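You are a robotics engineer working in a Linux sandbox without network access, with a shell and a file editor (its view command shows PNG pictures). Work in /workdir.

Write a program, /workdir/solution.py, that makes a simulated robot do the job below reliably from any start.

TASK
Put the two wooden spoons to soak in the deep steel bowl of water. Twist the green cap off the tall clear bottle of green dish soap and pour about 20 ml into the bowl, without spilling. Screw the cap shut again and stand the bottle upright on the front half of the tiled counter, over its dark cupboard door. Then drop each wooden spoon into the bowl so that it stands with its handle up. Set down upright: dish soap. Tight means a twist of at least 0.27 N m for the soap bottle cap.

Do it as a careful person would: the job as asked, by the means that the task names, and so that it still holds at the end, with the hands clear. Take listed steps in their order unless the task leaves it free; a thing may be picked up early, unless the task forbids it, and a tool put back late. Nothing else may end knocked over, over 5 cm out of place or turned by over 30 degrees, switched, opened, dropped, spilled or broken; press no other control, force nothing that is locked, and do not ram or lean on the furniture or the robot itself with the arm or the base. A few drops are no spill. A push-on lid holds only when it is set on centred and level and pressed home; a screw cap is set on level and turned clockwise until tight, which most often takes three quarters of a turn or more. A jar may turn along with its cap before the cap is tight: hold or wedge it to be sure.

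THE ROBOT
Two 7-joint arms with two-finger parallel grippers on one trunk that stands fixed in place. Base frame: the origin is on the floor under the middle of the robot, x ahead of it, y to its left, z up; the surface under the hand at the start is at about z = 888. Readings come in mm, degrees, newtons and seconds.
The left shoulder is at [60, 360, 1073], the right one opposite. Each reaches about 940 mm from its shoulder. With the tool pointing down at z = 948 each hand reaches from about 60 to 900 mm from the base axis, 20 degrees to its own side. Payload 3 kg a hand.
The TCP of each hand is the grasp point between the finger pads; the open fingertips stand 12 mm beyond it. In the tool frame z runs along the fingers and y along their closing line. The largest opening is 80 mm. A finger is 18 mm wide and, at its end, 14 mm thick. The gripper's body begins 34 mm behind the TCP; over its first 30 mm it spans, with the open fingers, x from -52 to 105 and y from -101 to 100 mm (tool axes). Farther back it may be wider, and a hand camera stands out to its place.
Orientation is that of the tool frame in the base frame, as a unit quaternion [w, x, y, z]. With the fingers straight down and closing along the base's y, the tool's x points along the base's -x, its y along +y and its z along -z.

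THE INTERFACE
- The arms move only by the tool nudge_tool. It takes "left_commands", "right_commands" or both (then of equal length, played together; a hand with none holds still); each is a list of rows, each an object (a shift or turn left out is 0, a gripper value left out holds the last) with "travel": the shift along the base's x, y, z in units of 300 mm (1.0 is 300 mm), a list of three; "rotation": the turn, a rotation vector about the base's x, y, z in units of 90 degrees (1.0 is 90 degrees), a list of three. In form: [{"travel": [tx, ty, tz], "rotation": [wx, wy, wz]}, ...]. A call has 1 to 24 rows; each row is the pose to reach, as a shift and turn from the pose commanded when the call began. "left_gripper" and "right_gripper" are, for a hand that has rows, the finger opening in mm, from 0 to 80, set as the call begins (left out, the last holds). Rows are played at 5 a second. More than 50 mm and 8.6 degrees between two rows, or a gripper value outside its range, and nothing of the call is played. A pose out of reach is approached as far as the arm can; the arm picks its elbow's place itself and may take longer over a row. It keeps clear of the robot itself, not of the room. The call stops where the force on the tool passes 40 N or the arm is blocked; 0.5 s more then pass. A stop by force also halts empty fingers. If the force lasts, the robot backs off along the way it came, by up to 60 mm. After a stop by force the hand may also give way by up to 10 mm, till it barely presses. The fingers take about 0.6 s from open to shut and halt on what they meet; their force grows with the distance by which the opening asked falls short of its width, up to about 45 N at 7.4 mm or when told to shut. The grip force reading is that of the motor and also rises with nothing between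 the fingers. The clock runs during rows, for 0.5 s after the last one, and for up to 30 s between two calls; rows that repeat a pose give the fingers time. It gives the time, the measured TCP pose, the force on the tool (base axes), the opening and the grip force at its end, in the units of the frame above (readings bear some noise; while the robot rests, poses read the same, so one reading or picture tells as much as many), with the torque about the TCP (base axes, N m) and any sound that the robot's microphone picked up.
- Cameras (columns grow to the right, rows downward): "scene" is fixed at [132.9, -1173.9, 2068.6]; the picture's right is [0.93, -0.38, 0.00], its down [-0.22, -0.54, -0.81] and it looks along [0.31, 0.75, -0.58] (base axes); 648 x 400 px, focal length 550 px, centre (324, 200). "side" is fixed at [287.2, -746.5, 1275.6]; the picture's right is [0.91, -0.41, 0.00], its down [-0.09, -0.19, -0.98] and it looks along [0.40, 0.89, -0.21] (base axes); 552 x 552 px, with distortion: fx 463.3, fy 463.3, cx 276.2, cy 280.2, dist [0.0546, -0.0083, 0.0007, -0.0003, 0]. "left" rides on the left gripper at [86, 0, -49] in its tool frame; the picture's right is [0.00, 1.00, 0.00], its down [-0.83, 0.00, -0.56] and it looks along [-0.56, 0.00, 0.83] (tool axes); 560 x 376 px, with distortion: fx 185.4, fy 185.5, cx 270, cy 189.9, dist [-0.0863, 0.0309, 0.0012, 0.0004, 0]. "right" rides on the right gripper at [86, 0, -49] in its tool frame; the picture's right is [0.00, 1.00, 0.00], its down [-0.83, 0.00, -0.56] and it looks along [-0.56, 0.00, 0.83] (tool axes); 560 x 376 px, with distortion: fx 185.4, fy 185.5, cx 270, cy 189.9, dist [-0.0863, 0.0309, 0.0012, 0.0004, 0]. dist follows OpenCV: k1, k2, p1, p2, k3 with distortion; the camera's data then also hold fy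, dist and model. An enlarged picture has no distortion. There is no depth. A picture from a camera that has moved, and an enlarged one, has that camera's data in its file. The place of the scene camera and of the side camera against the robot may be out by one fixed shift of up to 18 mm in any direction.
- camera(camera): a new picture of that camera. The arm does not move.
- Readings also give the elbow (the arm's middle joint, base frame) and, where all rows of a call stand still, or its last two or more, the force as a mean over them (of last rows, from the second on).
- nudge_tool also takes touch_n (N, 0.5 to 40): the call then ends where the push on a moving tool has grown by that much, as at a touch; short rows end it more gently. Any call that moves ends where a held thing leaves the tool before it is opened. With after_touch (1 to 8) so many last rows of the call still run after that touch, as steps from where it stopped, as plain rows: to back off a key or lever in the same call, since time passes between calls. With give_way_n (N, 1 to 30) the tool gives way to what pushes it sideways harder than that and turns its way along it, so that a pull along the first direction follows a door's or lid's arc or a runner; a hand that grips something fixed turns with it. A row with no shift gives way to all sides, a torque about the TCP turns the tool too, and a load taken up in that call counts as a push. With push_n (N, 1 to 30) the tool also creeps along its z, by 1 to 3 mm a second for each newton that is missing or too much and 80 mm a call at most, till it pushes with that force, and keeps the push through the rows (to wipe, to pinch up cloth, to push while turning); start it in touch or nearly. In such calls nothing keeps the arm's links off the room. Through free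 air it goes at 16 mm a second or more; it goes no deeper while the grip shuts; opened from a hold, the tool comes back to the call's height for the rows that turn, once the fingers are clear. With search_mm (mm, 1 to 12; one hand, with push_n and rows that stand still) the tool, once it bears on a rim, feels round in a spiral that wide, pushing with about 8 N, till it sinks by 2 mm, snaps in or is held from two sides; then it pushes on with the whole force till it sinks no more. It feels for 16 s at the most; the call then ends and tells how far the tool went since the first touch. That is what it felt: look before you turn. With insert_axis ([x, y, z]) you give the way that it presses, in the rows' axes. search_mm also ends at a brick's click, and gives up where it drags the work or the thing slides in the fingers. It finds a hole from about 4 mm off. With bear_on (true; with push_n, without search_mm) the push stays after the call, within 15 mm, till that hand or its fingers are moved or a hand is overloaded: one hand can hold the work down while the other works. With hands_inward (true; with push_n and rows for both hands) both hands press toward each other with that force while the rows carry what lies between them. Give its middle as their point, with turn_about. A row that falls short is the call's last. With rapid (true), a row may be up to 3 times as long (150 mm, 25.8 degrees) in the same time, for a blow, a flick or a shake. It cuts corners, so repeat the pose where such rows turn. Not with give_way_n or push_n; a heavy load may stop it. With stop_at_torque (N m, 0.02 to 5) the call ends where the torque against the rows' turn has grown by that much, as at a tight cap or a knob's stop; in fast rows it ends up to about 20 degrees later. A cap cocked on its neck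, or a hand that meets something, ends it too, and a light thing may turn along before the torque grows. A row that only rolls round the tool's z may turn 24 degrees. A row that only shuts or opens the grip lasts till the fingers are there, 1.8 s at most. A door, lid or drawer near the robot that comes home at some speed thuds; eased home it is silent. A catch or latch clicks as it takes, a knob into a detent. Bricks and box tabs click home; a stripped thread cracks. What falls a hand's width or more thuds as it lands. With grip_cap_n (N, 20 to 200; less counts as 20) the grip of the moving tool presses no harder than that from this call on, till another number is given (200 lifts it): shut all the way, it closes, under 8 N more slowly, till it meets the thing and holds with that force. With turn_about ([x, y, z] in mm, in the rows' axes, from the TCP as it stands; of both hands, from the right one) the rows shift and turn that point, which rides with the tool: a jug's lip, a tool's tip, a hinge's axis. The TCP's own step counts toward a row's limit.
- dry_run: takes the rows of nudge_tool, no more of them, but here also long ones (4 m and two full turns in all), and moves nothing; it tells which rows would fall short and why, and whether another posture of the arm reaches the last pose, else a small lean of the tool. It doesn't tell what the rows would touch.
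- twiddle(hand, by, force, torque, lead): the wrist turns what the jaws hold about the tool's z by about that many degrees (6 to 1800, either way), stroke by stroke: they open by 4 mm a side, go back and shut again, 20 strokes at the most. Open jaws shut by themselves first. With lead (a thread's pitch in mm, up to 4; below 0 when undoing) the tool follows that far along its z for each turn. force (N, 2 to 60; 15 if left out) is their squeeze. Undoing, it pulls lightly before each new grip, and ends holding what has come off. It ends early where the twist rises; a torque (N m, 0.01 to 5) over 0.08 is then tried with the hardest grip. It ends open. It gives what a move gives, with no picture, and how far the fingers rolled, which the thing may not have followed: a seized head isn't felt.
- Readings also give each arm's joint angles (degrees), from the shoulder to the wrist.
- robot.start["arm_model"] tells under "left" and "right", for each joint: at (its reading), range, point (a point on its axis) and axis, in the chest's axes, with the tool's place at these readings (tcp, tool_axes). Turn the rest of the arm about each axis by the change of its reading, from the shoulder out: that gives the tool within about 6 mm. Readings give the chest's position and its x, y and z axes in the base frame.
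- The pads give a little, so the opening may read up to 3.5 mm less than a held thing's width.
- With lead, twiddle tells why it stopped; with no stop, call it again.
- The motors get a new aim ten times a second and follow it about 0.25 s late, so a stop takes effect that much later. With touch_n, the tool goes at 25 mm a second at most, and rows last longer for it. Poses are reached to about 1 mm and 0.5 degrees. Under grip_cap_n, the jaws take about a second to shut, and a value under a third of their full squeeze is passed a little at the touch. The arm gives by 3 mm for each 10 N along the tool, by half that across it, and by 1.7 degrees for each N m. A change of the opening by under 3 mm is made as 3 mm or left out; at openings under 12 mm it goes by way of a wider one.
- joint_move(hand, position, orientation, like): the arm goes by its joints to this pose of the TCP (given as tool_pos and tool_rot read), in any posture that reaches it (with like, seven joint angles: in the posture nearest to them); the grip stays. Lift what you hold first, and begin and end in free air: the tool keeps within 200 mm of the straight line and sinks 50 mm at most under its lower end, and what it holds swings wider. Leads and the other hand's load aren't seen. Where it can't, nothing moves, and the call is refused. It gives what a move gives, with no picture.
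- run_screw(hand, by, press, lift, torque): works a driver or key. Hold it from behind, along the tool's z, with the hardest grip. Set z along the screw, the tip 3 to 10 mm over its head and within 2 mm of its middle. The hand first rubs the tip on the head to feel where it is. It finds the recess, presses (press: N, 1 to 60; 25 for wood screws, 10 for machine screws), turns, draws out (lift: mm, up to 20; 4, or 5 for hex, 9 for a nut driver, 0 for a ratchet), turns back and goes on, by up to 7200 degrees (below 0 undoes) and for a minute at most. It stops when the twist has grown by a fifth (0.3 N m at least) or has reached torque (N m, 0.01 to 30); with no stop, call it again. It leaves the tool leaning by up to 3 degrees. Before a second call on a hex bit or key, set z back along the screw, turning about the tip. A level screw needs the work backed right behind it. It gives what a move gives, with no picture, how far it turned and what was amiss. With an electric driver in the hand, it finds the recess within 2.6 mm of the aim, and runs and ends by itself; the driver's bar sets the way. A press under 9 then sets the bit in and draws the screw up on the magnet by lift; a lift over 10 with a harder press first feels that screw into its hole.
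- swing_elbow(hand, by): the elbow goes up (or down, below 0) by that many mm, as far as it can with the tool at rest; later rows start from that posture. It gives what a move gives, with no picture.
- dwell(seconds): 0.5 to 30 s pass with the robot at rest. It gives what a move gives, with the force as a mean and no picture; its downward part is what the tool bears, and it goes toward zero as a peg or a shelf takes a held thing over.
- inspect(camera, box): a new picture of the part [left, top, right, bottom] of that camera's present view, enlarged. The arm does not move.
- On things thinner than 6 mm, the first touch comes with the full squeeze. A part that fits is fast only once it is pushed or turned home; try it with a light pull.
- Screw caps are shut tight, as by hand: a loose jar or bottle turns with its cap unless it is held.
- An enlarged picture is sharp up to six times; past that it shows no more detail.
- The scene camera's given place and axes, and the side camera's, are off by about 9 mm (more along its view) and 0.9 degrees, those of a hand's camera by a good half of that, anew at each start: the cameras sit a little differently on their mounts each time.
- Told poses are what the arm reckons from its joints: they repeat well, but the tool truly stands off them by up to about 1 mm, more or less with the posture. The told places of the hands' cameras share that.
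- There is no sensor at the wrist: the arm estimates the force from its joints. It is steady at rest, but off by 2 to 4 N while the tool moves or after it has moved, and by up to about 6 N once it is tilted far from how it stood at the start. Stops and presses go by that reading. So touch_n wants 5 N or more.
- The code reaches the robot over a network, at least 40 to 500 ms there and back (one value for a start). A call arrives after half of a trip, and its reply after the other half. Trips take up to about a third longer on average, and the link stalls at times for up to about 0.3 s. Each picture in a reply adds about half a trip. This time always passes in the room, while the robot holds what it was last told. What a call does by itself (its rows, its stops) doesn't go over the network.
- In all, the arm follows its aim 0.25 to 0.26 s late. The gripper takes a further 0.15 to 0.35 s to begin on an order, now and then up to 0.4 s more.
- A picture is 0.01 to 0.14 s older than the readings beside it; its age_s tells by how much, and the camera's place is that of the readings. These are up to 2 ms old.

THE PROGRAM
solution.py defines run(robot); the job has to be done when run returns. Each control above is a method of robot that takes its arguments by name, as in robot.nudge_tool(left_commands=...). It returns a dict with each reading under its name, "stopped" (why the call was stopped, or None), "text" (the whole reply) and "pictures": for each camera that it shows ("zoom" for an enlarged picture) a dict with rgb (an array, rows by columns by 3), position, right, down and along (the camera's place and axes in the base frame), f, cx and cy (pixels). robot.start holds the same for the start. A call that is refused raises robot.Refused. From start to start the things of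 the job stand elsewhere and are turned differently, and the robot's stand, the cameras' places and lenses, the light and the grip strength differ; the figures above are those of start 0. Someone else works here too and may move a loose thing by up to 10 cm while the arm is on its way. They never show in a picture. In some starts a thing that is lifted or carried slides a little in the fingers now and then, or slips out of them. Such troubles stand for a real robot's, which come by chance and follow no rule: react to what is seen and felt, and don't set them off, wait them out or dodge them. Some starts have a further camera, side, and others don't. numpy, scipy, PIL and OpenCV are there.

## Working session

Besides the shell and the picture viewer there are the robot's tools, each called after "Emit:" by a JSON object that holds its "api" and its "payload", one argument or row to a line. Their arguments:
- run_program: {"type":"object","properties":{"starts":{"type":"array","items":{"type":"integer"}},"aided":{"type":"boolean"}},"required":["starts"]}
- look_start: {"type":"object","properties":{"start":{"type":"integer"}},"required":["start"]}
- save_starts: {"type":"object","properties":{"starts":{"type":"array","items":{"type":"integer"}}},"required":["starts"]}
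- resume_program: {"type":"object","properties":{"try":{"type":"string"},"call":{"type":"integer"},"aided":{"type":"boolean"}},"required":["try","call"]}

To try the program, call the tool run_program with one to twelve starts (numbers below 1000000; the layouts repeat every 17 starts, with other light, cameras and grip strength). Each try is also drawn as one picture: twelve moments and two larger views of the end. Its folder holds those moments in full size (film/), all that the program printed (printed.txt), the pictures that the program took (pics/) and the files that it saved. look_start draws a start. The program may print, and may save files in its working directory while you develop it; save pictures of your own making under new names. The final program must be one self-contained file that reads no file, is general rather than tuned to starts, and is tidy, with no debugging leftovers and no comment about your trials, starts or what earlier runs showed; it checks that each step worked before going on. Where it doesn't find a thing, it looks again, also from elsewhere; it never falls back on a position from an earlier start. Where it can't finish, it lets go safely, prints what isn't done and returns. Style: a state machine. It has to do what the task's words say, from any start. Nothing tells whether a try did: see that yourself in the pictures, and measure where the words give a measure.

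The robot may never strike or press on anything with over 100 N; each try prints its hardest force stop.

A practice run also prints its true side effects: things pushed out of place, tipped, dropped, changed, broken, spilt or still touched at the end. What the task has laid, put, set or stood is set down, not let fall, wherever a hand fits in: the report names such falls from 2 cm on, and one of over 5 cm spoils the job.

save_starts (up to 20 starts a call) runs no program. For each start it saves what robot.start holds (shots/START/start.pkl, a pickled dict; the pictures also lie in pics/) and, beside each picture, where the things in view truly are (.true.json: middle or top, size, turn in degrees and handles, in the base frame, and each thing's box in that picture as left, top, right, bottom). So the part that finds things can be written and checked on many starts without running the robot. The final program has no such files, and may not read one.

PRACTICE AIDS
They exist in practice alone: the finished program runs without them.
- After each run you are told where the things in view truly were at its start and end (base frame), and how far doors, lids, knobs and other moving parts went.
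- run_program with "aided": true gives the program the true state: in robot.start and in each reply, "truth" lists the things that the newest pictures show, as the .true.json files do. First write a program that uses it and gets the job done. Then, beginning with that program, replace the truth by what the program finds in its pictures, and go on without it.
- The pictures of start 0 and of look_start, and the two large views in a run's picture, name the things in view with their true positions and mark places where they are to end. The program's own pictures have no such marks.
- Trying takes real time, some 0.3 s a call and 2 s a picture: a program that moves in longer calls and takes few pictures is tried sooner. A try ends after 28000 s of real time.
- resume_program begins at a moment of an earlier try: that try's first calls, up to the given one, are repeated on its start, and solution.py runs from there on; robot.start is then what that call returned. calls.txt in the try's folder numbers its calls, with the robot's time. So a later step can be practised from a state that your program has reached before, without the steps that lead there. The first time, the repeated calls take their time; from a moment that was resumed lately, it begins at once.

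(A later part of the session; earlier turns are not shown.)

```bash
cd /workdir && cat dev/j_job.py dev/dbg.py
```

```text
# ---------------------------------------------------------------- the job

DOSE = 20.0
CAP_WIDTH, WAIST_WIDTH, PITCH = 30.4, 38.6, 3.3
CAP_YAW = -45.0    # the left hand's yaw over the bottle
KEPT, KEPT_SLOPE = 48.5, 5.2    # the soap that stays in the bottle at a tilt of 100 degrees; how much less per degree
POUR_TIME, POUR_SHARE = 10.0, 0.57    # in this many seconds, this share of the rest runs out


class Job:
    """Each state is a method that returns the name of the next one, or raises Trouble."""

    def __init__(self, robot):
        self.start, self.rig = robot.start, Rig(robot)
        self.eyes = Eyes(self.rig)
        self.counter = self.planner = self.bowl = self.foot = self.work = None
        self.spoons = []

    # ------------------------------------------------------------ moving and looking about

    def travel(self, hand, pose, load=NO_LOAD, ignore=(), **options):
        ways = self.planner.ways(hand)
        ways.note(load=load[None])
        route(ways, pose, load="load", ignore=ignore)
        if not len(ways):
            raise Trouble(f"no free way for the {hand} hand")
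        way = ways.first()
        self.rig.reach(hand, way["up"], way["over"], way["end"], **options)

    def park(self, hand):
        x = min(330, self.counter.origin[0] - 130)
        self.travel(hand, pose_at([x, 400 if hand == "left" else -450, 1300]))

    def lookout(self, hand):
        return pose_at(self.counter.place(-60, -90 if hand == "left" else -400, 350))

    def look_over(self, hand, *areas):
        """Enlarged pictures of parts of the counter."""
        return [self.eyes.zoom(hand, self.counter.place(*choices(*area))) for area in areas]

    def look_for_bowl(self):
        view = self.eyes.zoom("right", corners(self.counter.place(*np.mean(SINK, 1), 20), [150, 170, 0]))
        bowl, match = find_bowl(view, self.counter)
        if match < 0.4:
            raise Trouble("the bowl is not to be seen")
        self.bowl = bowl
        self.planner.put("bowl", (bowl.centre + 15 * UP, 100, RIM_RADIUS + 5))

    def look_for_spoons(self, count):
        views = self.look_over("left", ((-150, 130), (-260, 170)), ((100, 415), (-340, 130)))
        views += self.look_over("right", ((-150, 60), (-645, -160)), ((50, 415), (-645, -120)))
        self.spoons = find_spoons(views, self.counter, count)
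        self.planner.put("flat spoons", *[(at_height(point, TOP + 16), 16, 12) for spoon in self.spoons
                                          for point in spoon.at(np.linspace(20, SPOON, 12))])

    def note_bottle(self, foot):
        self.foot = foot
        self.planner.put("bottle", (foot + 215 * UP, 215, 40), (foot + 280 * UP, 70, 22))

    def get_bearings(self):
        counter, match = find_counter(View(self.start["pictures"]["right"]))
        if match < 0.6:
            raise Trouble("the counter is not to be seen")
        self.counter, self.planner = counter, Planner(self.rig, self.start, counter)
        for hand in ("right", "left"):
            self.travel(hand, self.lookout(hand))
            if not self.eyes.calibrate(hand):
                raise Trouble(f"the {hand} camera does not show its fingers")
        counter, match = find_counter(self.eyes.whole("right"))
        if match > 0.6:
            self.counter = self.planner.counter = counter
        return "survey"

    def survey(self):
        views = []
        for hand in ("right", "left"):
            self.travel(hand, self.lookout(hand))
            views.append(self.eyes.whole(hand))
            views[-1].tiles = self.eyes.tiles[hand] = tile_colour(views[-1], self.counter)
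        foot = find_foot(views, self.counter.origin, 220)
        if foot is None:
            raise Trouble("the soap bottle is not to be seen")
        self.note_bottle(foot)
        self.look_for_bowl()
        self.look_for_spoons(2)
        self.work = plan_work(self.planner, self.bowl, self.spoons)
        return "place_bottle"

    # ------------------------------------------------------------ the bottle

    def look_at_cap(self, yaw=CAP_YAW):
        """Hover over the cap, following it if it has been moved, and note where the bottle stands."""
        for _ in range(4):
            self.travel("left", pose_at(self.foot + (CAP_GRIP + 75) * UP, yaw), ignore=("bottle",))
            view = self.eyes.zoom("left", corners(self.foot + CAP_GRIP * UP, [34, 34, 10]))
            foot, match = find_cap(view, self.foot, 20)
            if match > 0.6 and norm(foot - self.foot) < 12:
                self.note_bottle(foot)
                return view
            if match <= 0.6:
                foot, match = find_cap(self.eyes.whole("left"), self.foot, 130)
            if match < 0.25:
                break
            self.note_bottle(foot)
        raise Trouble("the cap is not to be seen")

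    def look_at_bottle(self):
        """Note where the bottle stands. Returns the azimuth that its label faces away from."""
        top = self.look_at_cap()
        yaw, match = find_yaw(self.eyes.zoom("left", corners(self.foot + 10 * UP, [58, 58, 10])), self.foot)
        if match < 0.4:
            raise Trouble("the bottle's foot is not to be seen")
        return find_front(top, self.foot, yaw)

    def take_cap(self):
        pose = pose_at(self.foot + CAP_GRIP * UP, self.rig.pose("left")[3])
        self.rig.reach("left", moved(pose, 30 * UP), left_gripper=70.0, step=15)
        if self.rig.move("left", pose, touch_n=8) or abs(self.rig.grip("left", 0) - CAP_WIDTH) > 2.5:
            raise Trouble("the fingers missed the cap")

    def leave_cap(self):
        self.rig.grip("left", 70)
        self.rig.shift("left", 70 * UP)

    def carry_bottle(self, place, twist):
        """Lift the shut bottle by its cap, and set it down at a place, turned by twist."""
        rig, ways = self.rig, carry_ways(self.planner, self.foot, place, twist)
        if not len(ways):
            raise Trouble("the left hand can't carry the bottle")
        way = ways.first()
        if abs(way["grip"][3] - rig.pose("left")[3]) > 3:
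            self.look_at_cap(way["grip"][3])
        self.take_cap()
        start = rig.pose("left")
        path = np.linspace(self.foot, place, 12)
        spoons = [spoon.at(np.linspace(0, SPOON, 30)) for spoon in self.spoons]
        lift = 28 if spoons and spatial.distance.cdist(path, np.concatenate(spoons)).min() < 70 else 12
        end = pose_at(place + CAP_GRIP * UP, start[3] + twist)
        rig.reach("left", moved(start, lift * UP), step=8)
        rig.reach("left", moved(end, lift * UP), step=15, swing=7)
        rig.move("left", moved(end, -1 * UP), step=3, touch_n=6)
        self.note_bottle(place)
        self.leave_cap()

    def place_bottle(self):
        place, azimuth = self.work
        for _ in range(5):
            twist = wrap(azimuth - self.look_at_bottle())
            if norm(self.foot - place) < 10 and abs(twist) < 5:
                self.work = (self.foot, azimuth - twist)
                return "hold_bottle"
            self.carry_bottle(place, twist)
        raise Trouble("the bottle does not stay where it is put")

    def grip_waist(self):
        if abs(self.rig.grip("right", 0) - WAIST_WIDTH) > 3:
            raise Trouble("the fingers missed the bottle's waist")

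    def hold_bottle(self):
        rig, (place, azimuth) = self.rig, self.work
        ways = self.planner.ways("right")
        hold_ways(ways, place[None], [azimuth])
        if not len(ways):
            raise Trouble("the right hand can't reach the bottle")
        way = ways.first()
        rig.reach("right", way["high"], way["before"], right_gripper=80.0)
        self.look_at_cap()
        if norm(self.foot - place) > 5:
            raise Trouble("the bottle has been moved")
        self.hold = way["hold"]
        rig.reach("right", self.hold, step=15)
        self.grip_waist()
        return "open_bottle"

    def label_view(self):
        point, axes = self.rig.tool("right")
        return self.eyes.zoom("right", point + Label.points(8.0, 8.0).reshape(-1, 3) @ axes.T), (point, axes)

    def unscrew(self):
        """Take the gripped cap off, and note where it sits when its thread begins to take."""
        rig = self.rig
        for _ in range(3):
            if "come off" in rig.call("twiddle", hand="left", by=-720, force=45, torque=1.0, lead=-PITCH)["text"]:
                seat, (point, axes) = rig.pose("left"), rig.tool("right")
                self.neck, self.seat_yaw = (at_height(seat, TOP + CAP_GRIP + PITCH) - point) @ axes, seat[3]
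                self.label = Label(*self.label_view())
                if not rig.shift("left", 20 * UP, touch_n=9):
                    return
                rig.move("left", seat)
        raise Trouble("the cap does not come off")

    def open_bottle(self):
        rig = self.rig
        self.look_at_cap()
        self.take_cap()
        self.unscrew()
        ways = gauge_ways(self.planner, *self.work, ignore=("bottle",))
        if not len(ways):
            raise Trouble("the left hand can't get to where it sees the soap")
        self.gauge = ways.first()
        rig.reach("left", self.gauge["above"], self.gauge["aside"], self.gauge["gauge"], step=30)
        if abs(rig.width("left") - CAP_WIDTH) > 2.5:
            raise Trouble("the cap is not in the hand")
        self.full = self.left = self.read_level()
        self.bias = 0.0
        return "pour"

    def read_level(self):
        foot, azimuth = self.work
        volume, misfit = find_soap(self.eyes.zoom("left", corners(foot + 12 * UP, [52, 52, 22])), foot, azimuth)
        if misfit > 1.0:
            raise Trouble("the soap's level can't be read")
        return volume

    def gripped(self, pose, most=20.0):
        """The right hand's pose that holds the bottle as this pose would if it had not slipped."""
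        return carrying(self.label.slide * [1, 0, 1], pose[:3], pose[3], pose[4] - np.clip(self.label.pivot, -most, most))

    def bring(self, *poses, **options):
        """Carry the open bottle through the poses, and make up for any slip at the last."""
        for _ in range(3):
            self.rig.reach("right", *map(self.gripped, poses), **options)
            poses, pivot = poses[-1:], self.label.pivot
            if not self.label.follow(*self.label_view()):
                raise Trouble("the bottle's label is not to be seen")
            if abs(self.label.pivot - pivot) < 0.5:
                return

    def set_bottle_down(self):
        rig = self.rig
        self.bring(moved(self.hold, 18 * UP), step=15)
        rig.move("right", self.gripped(moved(self.hold, -1 * UP), 6), touch_n=6, step=4)
        self.label.follow(*self.label_view())
        if abs(self.label.pivot) > 1.2 or norm(self.label.slide) > 1.8:
            rig.grip("right", 50)
            rig.reach("right", self.hold, step=3, swing=2)
            self.grip_waist()
            self.label.slide, self.label.pivot = np.zeros(3), 0.0
            self.label.follow(*self.label_view())

    def pour(self):
        rig, ways = self.rig, self.planner.ways("right")
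        pour_ways(ways, self.bowl)
        ways.rank(-abs(ways["aim"] - 90) / 100, 1)
        if not len(ways):
            raise Trouble("the bottle can't be brought over the bowl")
        way, before = ways.first(), self.left
        wanted = 0.85 * (DOSE - self.full + before)
        tilt = 100 + self.bias + (KEPT - before + wanted / POUR_SHARE) / KEPT_SLOPE
        self.bring(way["lifted"], way["away"], way["near"], step=30, swing=6)
        self.bring(way["ready"], pour_pose(way["lip"], way["yaw"], min(92, tilt - 8)), step=30, swing=6)
        self.bring(pour_pose(way["lip"], way["yaw"], tilt - 5), swing=3)
        begun = rig.now["clock"]
        self.bring(pour_pose(way["lip"], way["yaw"], tilt), swing=3)
        print("tilt", tilt, rig.pose("right")[4] + 90 + self.label.pivot, "spent", rig.now["clock"] - begun)
        rig.wait(max(POUR_TIME + begun - rig.now["clock"], 0.5))
        rig.reach("right", *map(self.gripped, [way[name] for name in ("level", "ready", "near", "away", "lifted")]),
                  step=30, swing=6)
        self.set_bottle_down()
        self.left = self.read_level()
        print("poured", self.full, before, self.left, "wanted", wanted)
        return "pour" if self.full - self.left < DOSE - 1.5 else "close_bottle"

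    def seat_cap(self):
        """Lower the held cap onto the neck, trying round the expected place until it sinks to its thread."""
        rig, (point, axes) = self.rig, self.rig.tool("right")
        seat = pose_at(point + axes @ (turn([0, -self.label.pivot, 0]) @ self.neck + self.label.slide * [1, 0, 1]), self.seat_yaw)
        seat[2] = TOP + CAP_GRIP + PITCH
        for shift in (np.zeros(3), *RING[::12] * 3.3, *RING[3::6] * 6.2):
            rig.reach("left", moved(seat, shift + 16 * UP), step=15)
            rig.move("left", moved(seat, shift - 4 * UP), touch_n=6, step=4)
            if -3 < rig.pose("left")[2] - seat[2] < 4:
                return
            rig.shift("left", (seat[2] + 16 - rig.pose("left")[2]) * UP, step=8)
        raise Trouble("the cap does not find the neck")

    def close_bottle(self):
        rig = self.rig
        rig.reach("left", self.gauge["aside"], self.gauge["above"], step=30)
        self.seat_cap()
        reply = rig.call("twiddle", hand="left", by=720, force=45, torque=0.6, lead=PITCH)
        if "torque asked" not in reply["text"] or reply["fingers rolled"] < 150:
            raise Trouble("the cap did not run home")
        self.leave_cap()
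        return "stand_bottle"

    def stand_bottle(self):
        rig = self.rig
        rig.grip("right", 80)
        rig.reach("right", moved(self.hold, -100 * heading(self.work[1])), step=20)
        self.look_at_cap()
        return "choose_spoon"

    # ------------------------------------------------------------ the spoons

    def choose_spoon(self):
        for hand in ("right", "left"):
            self.travel(hand, self.lookout(hand))
        self.look_for_bowl()
        self.look_for_spoons(2)
        for hand in HANDS:
            self.park(hand)
        self.spoon, self.hand = min(self.spoons, key=lambda spoon: spoon.at(SPOON / 2)[0]), "right"
        return "take_spoon"

    def take_spoon(self):
        rig, hand = self.rig, self.hand
        ways = self.planner.ways(hand)
        grip_ways(ways, self.spoon, (225, 250, 275), (-15, 0, 12, 24, 36))
        soak_ways(ways, self.bowl)
        ways.rank(0, 1)
        way = self.way = ways.first()
        rig.reach(hand, way["up"], way["over"], way["end"], **{hand + "_gripper": 45.0})
        view = self.eyes.zoom(hand, corners(self.spoon.at(SPOON - 30), [85, 85, 0]))
        spoon, match = find_handle(view, self.counter, self.spoon)
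        grip = moved(way["grip"], spoon.tip - self.spoon.tip)
        rig.reach(hand, moved(grip, 22 * UP), step=25)
        rig.move(hand, grip, touch_n=6, step=5)
        rig.grip(hand, 0)
        rig.reach(hand, way["lifted"], way["raised"], step=25)
        return "soak_spoon"

    def soak_spoon(self):
        rig, hand, way = self.rig, self.hand, self.way
        rig.reach(hand, way["above"], step=30, swing=7)
        rig.reach(hand, moved(way["soak"], 30 * UP), step=20)
        rig.move(hand, way["soak"], touch_n=6, step=6)
        self.eyes.whole(hand)
        rig.grip(hand, 50)
        self.eyes.whole(hand)
        rig.reach(hand, way["clear"], step=12)
        self.eyes.whole(hand)
        for hand in ("right", "left"):
            self.travel(hand, self.lookout(hand))
            self.eyes.zoom(hand, corners(self.bowl.centre, [160, 160, 60]))
        return None

    def work_through(self, state):
        while state:
            state = getattr(self, state)()


def run(robot):
    Job(robot).work_through("get_bearings")


import pickle,time,sys,json,types
np.set_printoptions(precision=1,suppress=True,linewidth=200)
def _log(*a):
    with open('log.txt','a') as f: print(*a,file=f)
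_print=print
def print(*a,**k):
    _print(*a,**k)
    if 'file' not in k: _log('PRINT',*map(_fmt,a))
def _fmt(x):
    if isinstance(x,(tuple,list)): return '('+', '.join(_fmt(y) for y in x)+')'
    if isinstance(x,(float,np.floating)): return '%.2f'%x
    if isinstance(x,Spoon): return 'Spoon%s az %.1f m %.2f'%(x.at(149.5),azimuth_of(x.way),x.match)
    if isinstance(x,Bowl): return 'Bowl%s%s'%(x.centre,turn_of(x.axes)[:2])
    if isinstance(x,Counter): return 'Counter%s %.1f'%(x.origin,x.yaw)
    return str(x)
class _P(pickle.Pickler):
    def reducer_override(s,o):
        if type(o).__name__ in ('Job','Rig','Eyes','View','Planner','Arm','Counter','Bowl','Spoon','Label'):
            d=dict(o.__dict__); d.pop('robot',None)
            if 'rgb' in d: d['rgb']=None
            for k in ('now','start'):
                if k in d: d[k]={a:b for a,b in d[k].items() if a!='pictures'}
            return (types.SimpleNamespace,(),dict(d,_cls=type(o).__name__))
        return NotImplemented
def _save(job,name,f):
    with open(f,'wb') as h: _P(h).dump((name,job))
def _revive(o,seen):
    if id(o) in seen: return seen[id(o)]
    if isinstance(o,types.SimpleNamespace):
        c=globals()[o._cls]; r=seen[id(o)]=c.__new__(c); r.__dict__={k:_revive(v,seen) for k,v in o.__dict__.items()}; return r
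    if isinstance(o,dict): return {k:_revive(v,seen) for k,v in o.items()}
    if isinstance(o,(list,tuple)): return type(o)(_revive(v,seen) for v in o)
    return o
def _load(data,robot=None):
    name,job=_revive(pickle.loads(data),{})
    if robot: job.rig.robot,job.rig.now=robot,robot.start
    return name,job
def _hook():
    n=[0,0]; call=Rig.call; view=Eyes.view
    def call2(self,name,**a):
        n[0]+=1; r=call(self,name,**a)
        if name not in ('camera','inspect'):
            h=a.get('hand') or ('left' if 'left_commands' in a else 'right')
            txt=' | '.join(l for l in r['text'].split('\n') if not l.startswith(('left_','right_','chest','clock')))
            _log(n[0],'t%.0f'%r['clock'],name[:5],h[0],{k:v for k,v in a.items() if 'commands' not in k and k!='hand'} or '',self.pose(h),'F',np.array(r[h+'_ft_force']),'w',r[h+'_grip_width'],'q',np.round(r[h+'_joint angles']).astype(int).tolist(),txt if r['stopped'] or name=='twiddle' or len(txt)>75 else '')
        if 'truth' in r and name in ('camera','inspect'): _log('   truth',[(t['name'][-6:],t['centre'],t.get('yaw'),t.get('tilt')) for t in r['truth'] if 'centre' in t and t['name'] in ('dish soap bottle','soap bottle cap','wooden spoon')])
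        return r
    def view2(self,hand,pic):
        v=view(self,hand,pic); f=sys._getframe(2)
        while f.f_code.co_name.startswith('<'): f=f.f_back
        name='v%03d_%s_%s'%(n[0],hand[0],f.f_code.co_name); pickle.dump((v.__dict__,self.rig.pose(hand),{k:x for k,x in self.rig.now.items() if k not in('pictures','arm_model')}),open(name+'.pkl','wb')); _log(n[0],name)
        return v
    Rig.call=call2; Eyes.view=view2
    def wrapf(name):
        f=globals()[name]
        def g(*a,**k):
            t=time.time(); r=f(*a,**k); _log('   ',name,_fmt(r),'%.1fs'%(time.time()-t)); return r
        globals()[name]=g
    for name in list(globals()):
        if name.startswith(('find_','plan_')): wrapf(name)
    fo=Label.follow
    def follow(self,*a):
        t=time.time(); r=fo(self,*a); _log('    label',_fmt((self.slide,self.pivot,self.match)),'%.1fs'%(time.time()-t)); return r
    Label.follow=follow
    def wraps(name):
        f=getattr(Job,name)
        def g(self,*a,**k):
            _log('=====',name,n[0])
            _save(self,name,'state_%03d.pkl'%n[0])
            return f(self,*a,**k)
        setattr(Job,name,g)
    for name in ('survey','place_bottle','hold_bottle','open_bottle','pour','close_bottle','stand_bottle','choose_spoon','take_spoon','soak_spoon','shift_spoon','drag_spoon','check'):
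        if hasattr(Job,name): wraps(name)
if 'NOHOOK' not in globals(): _hook()
```

```bash
cd /workdir && cat dev/d_room.py dev/e_spoons.py dev/f_things.py
```

```text
# ---------------------------------------------------------------- the counter

# The counter's frame has its origin on the tiles, mid-way over the cupboard door, x toward the wall.
TOP = 888.0
TILES = ((-148.0, 415.0), (-645.0, 180.0))
SINK = ((-43.0, 301.0), (-553.0, -172.0))


def inside(x, y, rectangle, margin=0.0):
    (x0, x1), (y0, y1) = rectangle
    return (x > x0 + margin) & (x < x1 - margin) & (y > y0 + margin) & (y < y1 - margin)


class Counter:
    def __init__(self, x, y, yaw):
        self.origin, self.yaw, self.axes = np.array([x, y, TOP]), float(yaw), turn([0, 0, yaw])

    def place(self, x, y, height=0.0):
        return self.origin + vector(x, y, height) @ self.axes.T

    def local(self, points):
        return (np.asarray(points, float) - self.origin) @ self.axes


def warmth(view):
    """High on the beige tiles, low on steel, wall and floor."""
    rgb = cv2.GaussianBlur(view.rgb.astype(np.float32), (0, 0), 1.0)
    return rgb[..., 0] - rgb[..., 2]


def find_counter(view):
    """Match the pattern of tiles round the sink. Returns the counter and the match, 0 to 1."""
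    cell, window, field = 4.0, ((-136.0, 400.0), (-700.0, -60.0)), ((0.0, 1400.0), (-900.0, 600.0))
    wx, wy = grid(window, cell)
    pattern = (inside(wx, wy, TILES) & ~inside(wx, wy, SINK)).astype(np.float32)
    warm, (x, y), best = warmth(view), grid(field, cell), (-1.0,)
    for yaw in range(-24, 25, 3):
        frame = Counter(0, 0, yaw)
        flat, seen = view.sample(frame.place(x, y), warm)
        match = cv2.matchTemplate(np.where(seen, flat, np.float32(10)), pattern, cv2.TM_CCOEFF_NORMED)
        i, j = np.unravel_index(np.argmax(match), match.shape)
        best = max(best, (match[i, j], *frame.place(x[i, j] - window[0][0], y[i, j] - window[1][0])[:2], yaw))

    def mismatch(pose):
        flat, seen = view.sample(Counter(*pose).place(wx, wy), warm)
        return -np.corrcoef(np.where(seen, flat, 10).ravel(), pattern.ravel())[0, 1]

    fit = polish(mismatch, best[1:], [4, 4, 1])
    return Counter(*fit.x), -fit.fun


def tile_colour(view, counter):
    x, y = grid(TILES, 8.0)
    colour, seen = view.sample(counter.place(x, y), view.colours() + view.tiles)
    return np.median(colour[seen & ~inside(x, y, SINK, -10) & (y < 60) & (x < 300)], 0)


# ---------------------------------------------------------------- finding the spoons

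SPOON, HEAD, HEAD_WIDTH, HANDLE = 299.0, 78.0, 48.0, 12.0    # length, head's length, widths
AREA = ((-200.0, 440.0), (-680.0, 215.0))


class Spoon:
    """A spoon by the tip of its head and the direction from its handle to that tip."""

    def __init__(self, tip, way, match=1.0):
        self.tip, self.way, self.match = tip, way, match

    def at(self, distance):
        return self.tip - np.multiply.outer(distance, self.way)


def wood_map(views, counter, cell):
    """How much deeper in colour than the tiles round it each place of the counter is, 0 to 1."""
    def blur(image, width):
        small = cv2.resize(image.astype(np.float32), None, fx=0.25, fy=0.25, interpolation=cv2.INTER_AREA)
        return cv2.resize(cv2.GaussianBlur(small, (0, 0), width / cell / 4), image.shape[::-1])

    x, y = grid(AREA, cell)
    points, total, weights = counter.place(x, y, 7.0), 0.0, 1e-6
    for view in views:
        colour, seen = view.sample(points, view.colours())
        red, green, blue = np.moveaxis(colour, -1, 0)
        depth = red - blue
        plain = seen & (depth > -0.13) & (depth < 0.4) & (red > -0.8) & (abs(red - green - 0.4 * depth) < 0.07)
        plain &= ~ndimage.binary_dilation((depth > 0.4) & ~inside(x, y, SINK), iterations=int(5 / cell))
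        ground = 0.0
        for _ in range(4):
            ground = blur(plain * np.clip(depth, ground - 0.05, ground + 0.04), 25) / (blur(plain, 25) + 0.02)
        reach = np.linalg.norm(points - view.eye, axis=-1)
        weight = plain * (view.lens[0, 0] * (view.eye[2] - TOP) / reach ** 2) ** 2
        total, weights = total + weight * np.clip((depth - ground) / 0.12, 0, 1), weights + weight
    return (total / weights * inside(x, y, TILES, -15)).astype(np.float32)


def spoon_parts(back, across):
    """Which places behind and beside a spoon's tip lie on it, and which lie round it."""
    def body(margin):
        head = np.hypot((back - HEAD / 2) / (HEAD / 2 + margin), across / (HEAD_WIDTH / 2 + margin)) < 1
        return head | ((back > HEAD / 2) & (back < SPOON + margin) & (abs(across) < HANDLE / 2 + margin))

    return body(0), body(13) & ~body(2)


def spoon_patterns(back, across):
    """Weights for head and handle: positive on them, negative round them."""
    on, beside = spoon_parts(back, across)
    return np.array([(on & part) / (on & part).sum() - (beside & part) / (beside & part).sum()
                     for part in (back < HEAD, back >= HEAD)], np.float32)


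def find_spoons(views, counter, count):
    """Up to count spoons that lie on the counter, the clearest first."""
    fine, coarse, pad = 1.25, 2.5, 68
    wood, corner = wood_map(views, counter, fine), np.array(AREA)[:, 0]
    back, across = grid(((-15, SPOON + 15), (-40, 40.1)), fine)
    patterns = spoon_patterns(back, across)
    used = patterns.any(0)
    back, across, patterns = back[used], across[used], patterns[:, used]
    dx, dy = grid([(-pad * coarse, pad * coarse + 1)] * 2, coarse)

    def cells(x, y, yaw):
        offsets = np.outer(SPOON / 2 - back, heading(yaw)) + np.outer(across, heading(yaw + 90))
        return ((offsets[:, :2] + [x, y] - corner) / fine).T

    def matches(pose):
        return patterns @ ndimage.map_coordinates(wood, cells(*pose), order=1)

    spoons = []
    for _ in range(count):
        small, best = np.pad(cv2.GaussianBlur(wood, (0, 0), 1.0)[::2, ::2], pad), (-1.0,)
        for yaw in range(0, 360, 3):
            c, s, _ = heading(yaw)
            head, handle = (cv2.matchTemplate(small, pattern, cv2.TM_CCORR)
                            for pattern in spoon_patterns(SPOON / 2 - dx * c - dy * s, dy * c - dx * s))
            match = np.maximum(head, 0) * np.maximum(handle, 0)
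            index = np.unravel_index(np.argmax(match), match.shape)
            best = max(best, (match[index], *(corner + np.array(index) * coarse), yaw))
        pose = polish(lambda pose: -matches(pose).sum(), best[1:], [3, 3, 1.5]).x
        if matches(pose).min() < 0.33:
            break
        way = heading(pose[2] + counter.yaw)
        spoons.append(Spoon(counter.place(*pose[:2], HANDLE / 2) + way * SPOON / 2, way, matches(pose).min()))
        taken = np.zeros(wood.shape, np.uint8)
        taken[tuple(np.clip(cells(*pose).T[patterns.max(0) > 0].round(), 0, np.array(wood.shape) - 1).astype(int).T)] = 1
        wood = wood * (cv2.dilate(taken, np.ones((9, 9))) == 0)
    return spoons


def find_again(view, counter, spoon, middle):
    """Fit the part of a spoon round middle (from its tip) in a close picture. Returns the spoon and the match."""
    cell, corner = 1.25, np.array(AREA)[:, 0]
    wood = wood_map([view], counter, cell)
    back, across = grid(((middle - 110, middle + 110), (-40, 40.1)), 2.0)
    on, beside = spoon_parts(back, across)
    pattern = (on / on.sum() - beside / beside.sum())[on | beside]
    offsets = vector(middle - back, across, 0)[on | beside]

    def mismatch(values):
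        points = spoon.at(middle) + (offsets @ turn([0, 0, values[2]]).T + [*values[:2], 0]) @ frame.T
        return -pattern @ ndimage.map_coordinates(wood, ((counter.local(points)[:, :2] - corner) / cell).T, order=1)

    frame = turn([0, 0, azimuth_of(spoon.way)])
    fit = polish(mismatch, min(zip(*choices(np.arange(-24, 25, 4), np.arange(-12, 13, 3), (-4, 0, 4))), key=mismatch), 2)
    way = heading(azimuth_of(spoon.way) + fit.x[2])
    return Spoon(spoon.at(middle) + frame @ [*fit.x[:2], 0] + middle * way, way), -fit.fun


# ---------------------------------------------------------------- finding the bottle and the bowl

CAP_RADIUS, CAP_LOW, CAP_HIGH = 15.2, 252.5, 267.5    # heights are over the bottle's foot
OVAL = 0.61                                           # the bottle's depth to its width
INSIDE = ([1.2, 10.0, 50.0, 100.0], [32.0, 39.5, 40.0, 31.0])    # heights, and half the inner width there
LABEL = ([-25, -12, 0, 20, 40, 60], [-23.2, -20.2, -19.0, -20.6, -22.8, -24.5])    # its x and z in the tool frame
RIM_RADIUS, BOWL_DEPTH = 97.7, 146.0
RING = heading(np.arange(0, 360, 5))


def greenness(view):
    """Above 0 where a picture is greener than the tiles and not blue, grey or white."""
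    red, green, blue = np.moveaxis(view.colours(), -1, 0)
    return green - red - 0.43 * np.maximum(blue - red, -0.1) - np.maximum(blue - red - 0.45, 0)


def best_place(centre, reach, cell, score):
    """The place in a level square round centre that scores highest, and its score."""
    x, y = grid([(-reach, reach + cell / 2)] * 2, cell)
    places = centre + vector(x, y, 0).reshape(-1, 1, 3)
    scores = score(places)
    return places[np.argmax(scores), 0], float(scores.max())


def find_foot(views, centre, reach):
    """Where all the views see green soap just over the counter."""
    images = [np.clip(greenness(view) / 0.1, -1, 1.5) for view in views]
    disc = np.concatenate([RING[::9] * 7, RING[::6] * 17]) + 8 * UP

    def score(places):
        samples = [view.sample(places + disc, image) for view, image in zip(views, images)]
        return np.prod([np.maximum((green * seen).mean(1), 0) for green, seen in samples], 0) ** (1 / len(views))

    foot, match = best_place(at_height(centre, TOP), reach, 4.0, score)
    return foot if match > 0.4 else None


def find_cap(view, foot, reach):
    """Fit the cap's outline. Returns the point under it at the height of foot, and the match."""
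    image = np.clip(greenness(view) / 0.12, 0, 1)
    away = (RING @ (foot - view.eye) > 0)[:, None]
    edge = RING * CAP_RADIUS + UP * np.where(away, CAP_HIGH, CAP_LOW)
    match = 0.0
    for reach, cell, gap in ((reach, 2.0, 3.0), (4.0, 0.25, 0.8)):
        def score(places):
            (inner, seen), (outer, _) = (view.sample(places + edge + RING * side, image) for side in (-gap, gap))
            return ((inner - outer) * seen).mean(1)

        foot, match = best_place(foot, reach, cell, score)
    return foot, match


def find_front(view, foot, yaw):
    """Which end of the bottle's width the cap's flap points to: yaw or its opposite. The label is on the other."""
    far = yaw if heading(yaw) @ (foot - view.eye) > 0 else yaw + 180
    x, y = grid(((21, 26), (-3, 3.1)), 1.0)
    green = view.sample(foot + vector(x, y, CAP_HIGH + 5) @ turn([0, 0, far]).T, greenness(view))[0]
    return far if (green > 0.06).mean() > 0.4 else far + 180


def oval(yaw):
    return (RING * [1, OVAL, 1]) @ turn([0, 0, yaw]).T


def find_yaw(view, foot):
    """The direction of the bottle's width, by the outline of its soap seen from above."""
    image = np.clip(greenness(view) / 0.07, 0, 1)
    matches = []
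    for yaw in range(0, 180, 2):
        ring = oval(yaw)
        heights = np.where(ring @ (foot - view.eye) > 0, 16, 4)[:, None] * UP

        def score(places):
            inner, outer = (view.sample(places + ring * size + heights, image)[0] for size in (35, 43))
            return (inner - outer).mean(1)

        matches.append(best_place(foot, 9.0, 1.5, score)[1])
    weights = np.maximum(matches - 0.9 * np.max(matches), 0) + 1e-9
    return azimuth_of(weights @ heading(np.arange(0, 360, 4))) / 2, max(matches)


class Bowl:
    def __init__(self, centre, tilt):
        self.centre, self.axes = centre, turn([*tilt, 0])
        self.bottom = centre - BOWL_DEPTH * self.axes[:, 2]

    def rim(self, radius=RIM_RADIUS):
        return self.centre + radius * RING @ self.axes.T


def find_bowl(view, counter):
    """Fit a circle to the bowl's rim, a thin bright line in the sink."""
    middle = counter.place(*np.mean(SINK, 1), 22)
    pixel = norm(view.eye - middle) / view.lens[0, 0]
    size = int(9 / pixel) | 1
    ridge = cv2.morphologyEx(view.colours()[..., 1], cv2.MORPH_TOPHAT, np.ones((size, size)))
    ridge = cv2.GaussianBlur(np.minimum(ridge / 0.4, 1), (0, 0), 1.5 / pixel)

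    def score(rims):
        return view.sample(rims, ridge)[0].mean(1)

    best = (0.0,)
    for height in (-10, 0, 10):
        for tilt in ((0, 0), (8, 0), (-8, 0), (0, 8), (0, -8)):
            ring = Bowl(np.zeros(3), tilt).rim()
            centre, match = best_place(middle + height * UP, 70, 3.0, lambda places: score(places + ring))
            best = max(best, (match, *centre, *tilt))
    fit = polish(lambda values: -score(Bowl(values[:3], values[3:]).rim()[None])[0], best[1:], 2)
    return Bowl(fit.x[:3], fit.x[3:]), -fit.fun


def leaning_spoon(bowl, side, offset, aside=0.0):
    """A spoon that leans on the rim at this side of the bowl, its tip offset toward that side and aside."""
    out, across = (heading(azimuth) @ bowl.axes.T for azimuth in (side, side + 90))
    tip = bowl.bottom + np.asarray(offset)[..., None] * out + np.asarray(aside)[..., None] * across
    way = tip - (bowl.centre + (RIM_RADIUS - HANDLE / 2) * out)
    return Spoon(tip, way / norm(way)[..., None])


def find_standing(views, bowl):
    """Up to two spoons that lean on the rim, by their handles: lines of warmer colour in both views."""
    spoons = leaning_spoon(bowl, *choices(np.arange(0, 360, 2), np.arange(-55, 46, 10), np.arange(-48, 49, 8)))
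    points = spoons.tip[:, None] - np.arange(110, SPOON - 15, 8)[:, None] * spoons.way[:, None]
    contrasts = []
    for view in views:
        colours, sight = view.colours(), points - view.eye
        aside = np.cross(sight, spoons.way[:, None])
        aside *= 11 / norm(aside)[..., None]
        on, left, right = (view.sample(points + side * aside, colours[..., 0] - colours[..., 2])[0] for side in (0, 1, -1))
        depth = (bowl.centre - points) @ bowl.axes[:, 2]
        through_rim = points + sight * (depth / (sight @ bowl.axes[:, 2]))[..., None]
        hidden = (depth > 0) & (norm(through_rim - bowl.centre) > RIM_RADIUS - 5)
        contrasts.append((np.clip((on - np.maximum(left, right)) / 0.08, 0, 1), ~hidden))
    found, free = [], np.ones(points.shape[:2], bool)
    for _ in range(2):
        matches = np.prod([(contrast * seen * free).sum(1) / seen.sum(1) for contrast, seen in contrasts], 0) ** (1 / len(views))
        best = np.argmax(matches)
        found.append(Spoon(spoons.tip[best], spoons.way[best], matches[best]))
        for view in views:
            rays, normal = points - view.eye, np.cross(spoons.tip[best] - view.eye, spoons.way[best])
            free &= abs(rays @ normal) / norm(normal) > 7
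    return found


def soap_volume(level):
    heights = np.linspace(INSIDE[0][0], level, 100)
    return float(np.mean(np.pi * OVAL * np.interp(heights, *INSIDE) ** 2) * (level - heights[0]) / 1000)


def find_soap(view, foot, azimuth):
    """Fit the outline of the soap in the standing bottle. Returns its volume and the misfit."""
    green = cv2.GaussianBlur(greenness(view), (0, 0), 1.0)
    green -= np.median(green)
    labels, count = ndimage.label(ndimage.binary_opening(green > 0.07, iterations=3))
    if not count:
        return None, np.inf
    soap = labels == 1 + np.argmax(np.bincount(labels.ravel())[1:])
    ways = RING[:, :2].T
    seen = (np.argwhere(soap)[:, ::-1] @ ways).max(0)
    pixel = norm(view.eye - foot) / view.lens[0, 0]

    def misfit(values):
        level, ahead, up, size, twist = values
        ring = oval(azimuth + twist)
        shape = np.concatenate([ring * np.interp(z, *INSIDE) + z * UP for z in (INSIDE[0][0], min(level, 10), level)])
        outline = view.project(foot + size * shape + ahead * heading(azimuth) + up * UP)
        return np.r_[((outline @ ways).max(0) - seen) * pixel, 0.1 * twist]

    fit = optimize.least_squares(misfit, [15, 0, 0, 1, 0], loss="soft_l1", f_scale=0.3)
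    return soap_volume(fit.x[0]), float(abs(fit.fun).mean())


class Label:
    """Follows the bottle's slips in the fingers by the print on its label, which faces the hand's camera.

    The slide is in the tool's axes; the pivot is the angle by which the bottle tips further than the hand.
    """

    def __init__(self, view, tool):
        self.slide, self.pivot = np.zeros(3), 0.0
        read = self.reader(view, tool)
        self.coarse, self.fine = (read(self.points(cell)) for cell in (0.8, 0.4))

    @staticmethod
    def points(cell, margin=0.0):
        x, y = grid(((-24 - margin, 57 + margin), (-9 - margin / 4, 9 + margin / 4)), cell)
        return vector(x, y, np.interp(x, *LABEL) + y * y / 26)

    @staticmethod
    def reader(view, tool):
        image = view.colours()[..., 0]

        def read(points):
            flat = cv2.GaussianBlur(view.sample(tool[0] + points @ tool[1].T, image)[0], (0, 0), 1.0)
            flat -= cv2.GaussianBlur(flat, (0, 0), 2.0)
            return flat / np.sqrt(cv2.GaussianBlur(flat * flat, (0, 0), 6.0) + 1e-5)

        return read

    def follow(self, view, tool):
        """Update slide and pivot from a new picture. Returns whether the label was found."""
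        read, points, wide = self.reader(view, tool), self.points(0.4), self.points(0.8, 6.4)

        def mismatch(values):
            return -np.corrcoef(read(points @ turn([0, -values[3], 0]).T + values[:3]).ravel(), self.fine.ravel())[0, 1]

        def guesses(along):
            for pivot, depth in zip(*choices(self.pivot + np.arange(-9, 9.1, 0.6), np.arange(-4, 6.1, 0.4))):
                axes, slide = turn([0, -pivot, 0]), self.slide + [along, 0, depth]
                match = cv2.matchTemplate(read(wide @ axes.T + slide), self.coarse, cv2.TM_CCOEFF_NORMED)
                i, j = np.unravel_index(np.argmax(match), match.shape)
                yield match[i, j], *(slide + axes @ [0.8 * i - 6.4, 0.8 * j - 1.6, 0]), pivot

        fit = polish(mismatch, [*self.slide, self.pivot], 0.3)
        if -fit.fun < 0.45 or abs(fit.x[3] - self.pivot) > 0.35 or norm(fit.x[:3] - self.slide) > 1.1:
            for along in (0, -11, 11, -22, 22):
                fits = [polish(mismatch, guess[1:], 0.3) for guess in sorted(guesses(along))[-4:]]
                fit = min(fit, *fits, key=lambda fit: fit.fun)
                if -fit.fun > 0.45:
                    break
        self.match = -fit.fun
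        if -fit.fun > 0.35:
            self.slide, self.pivot = fit.x[:3], fit.x[3]
        return -fit.fun > 0.35
```

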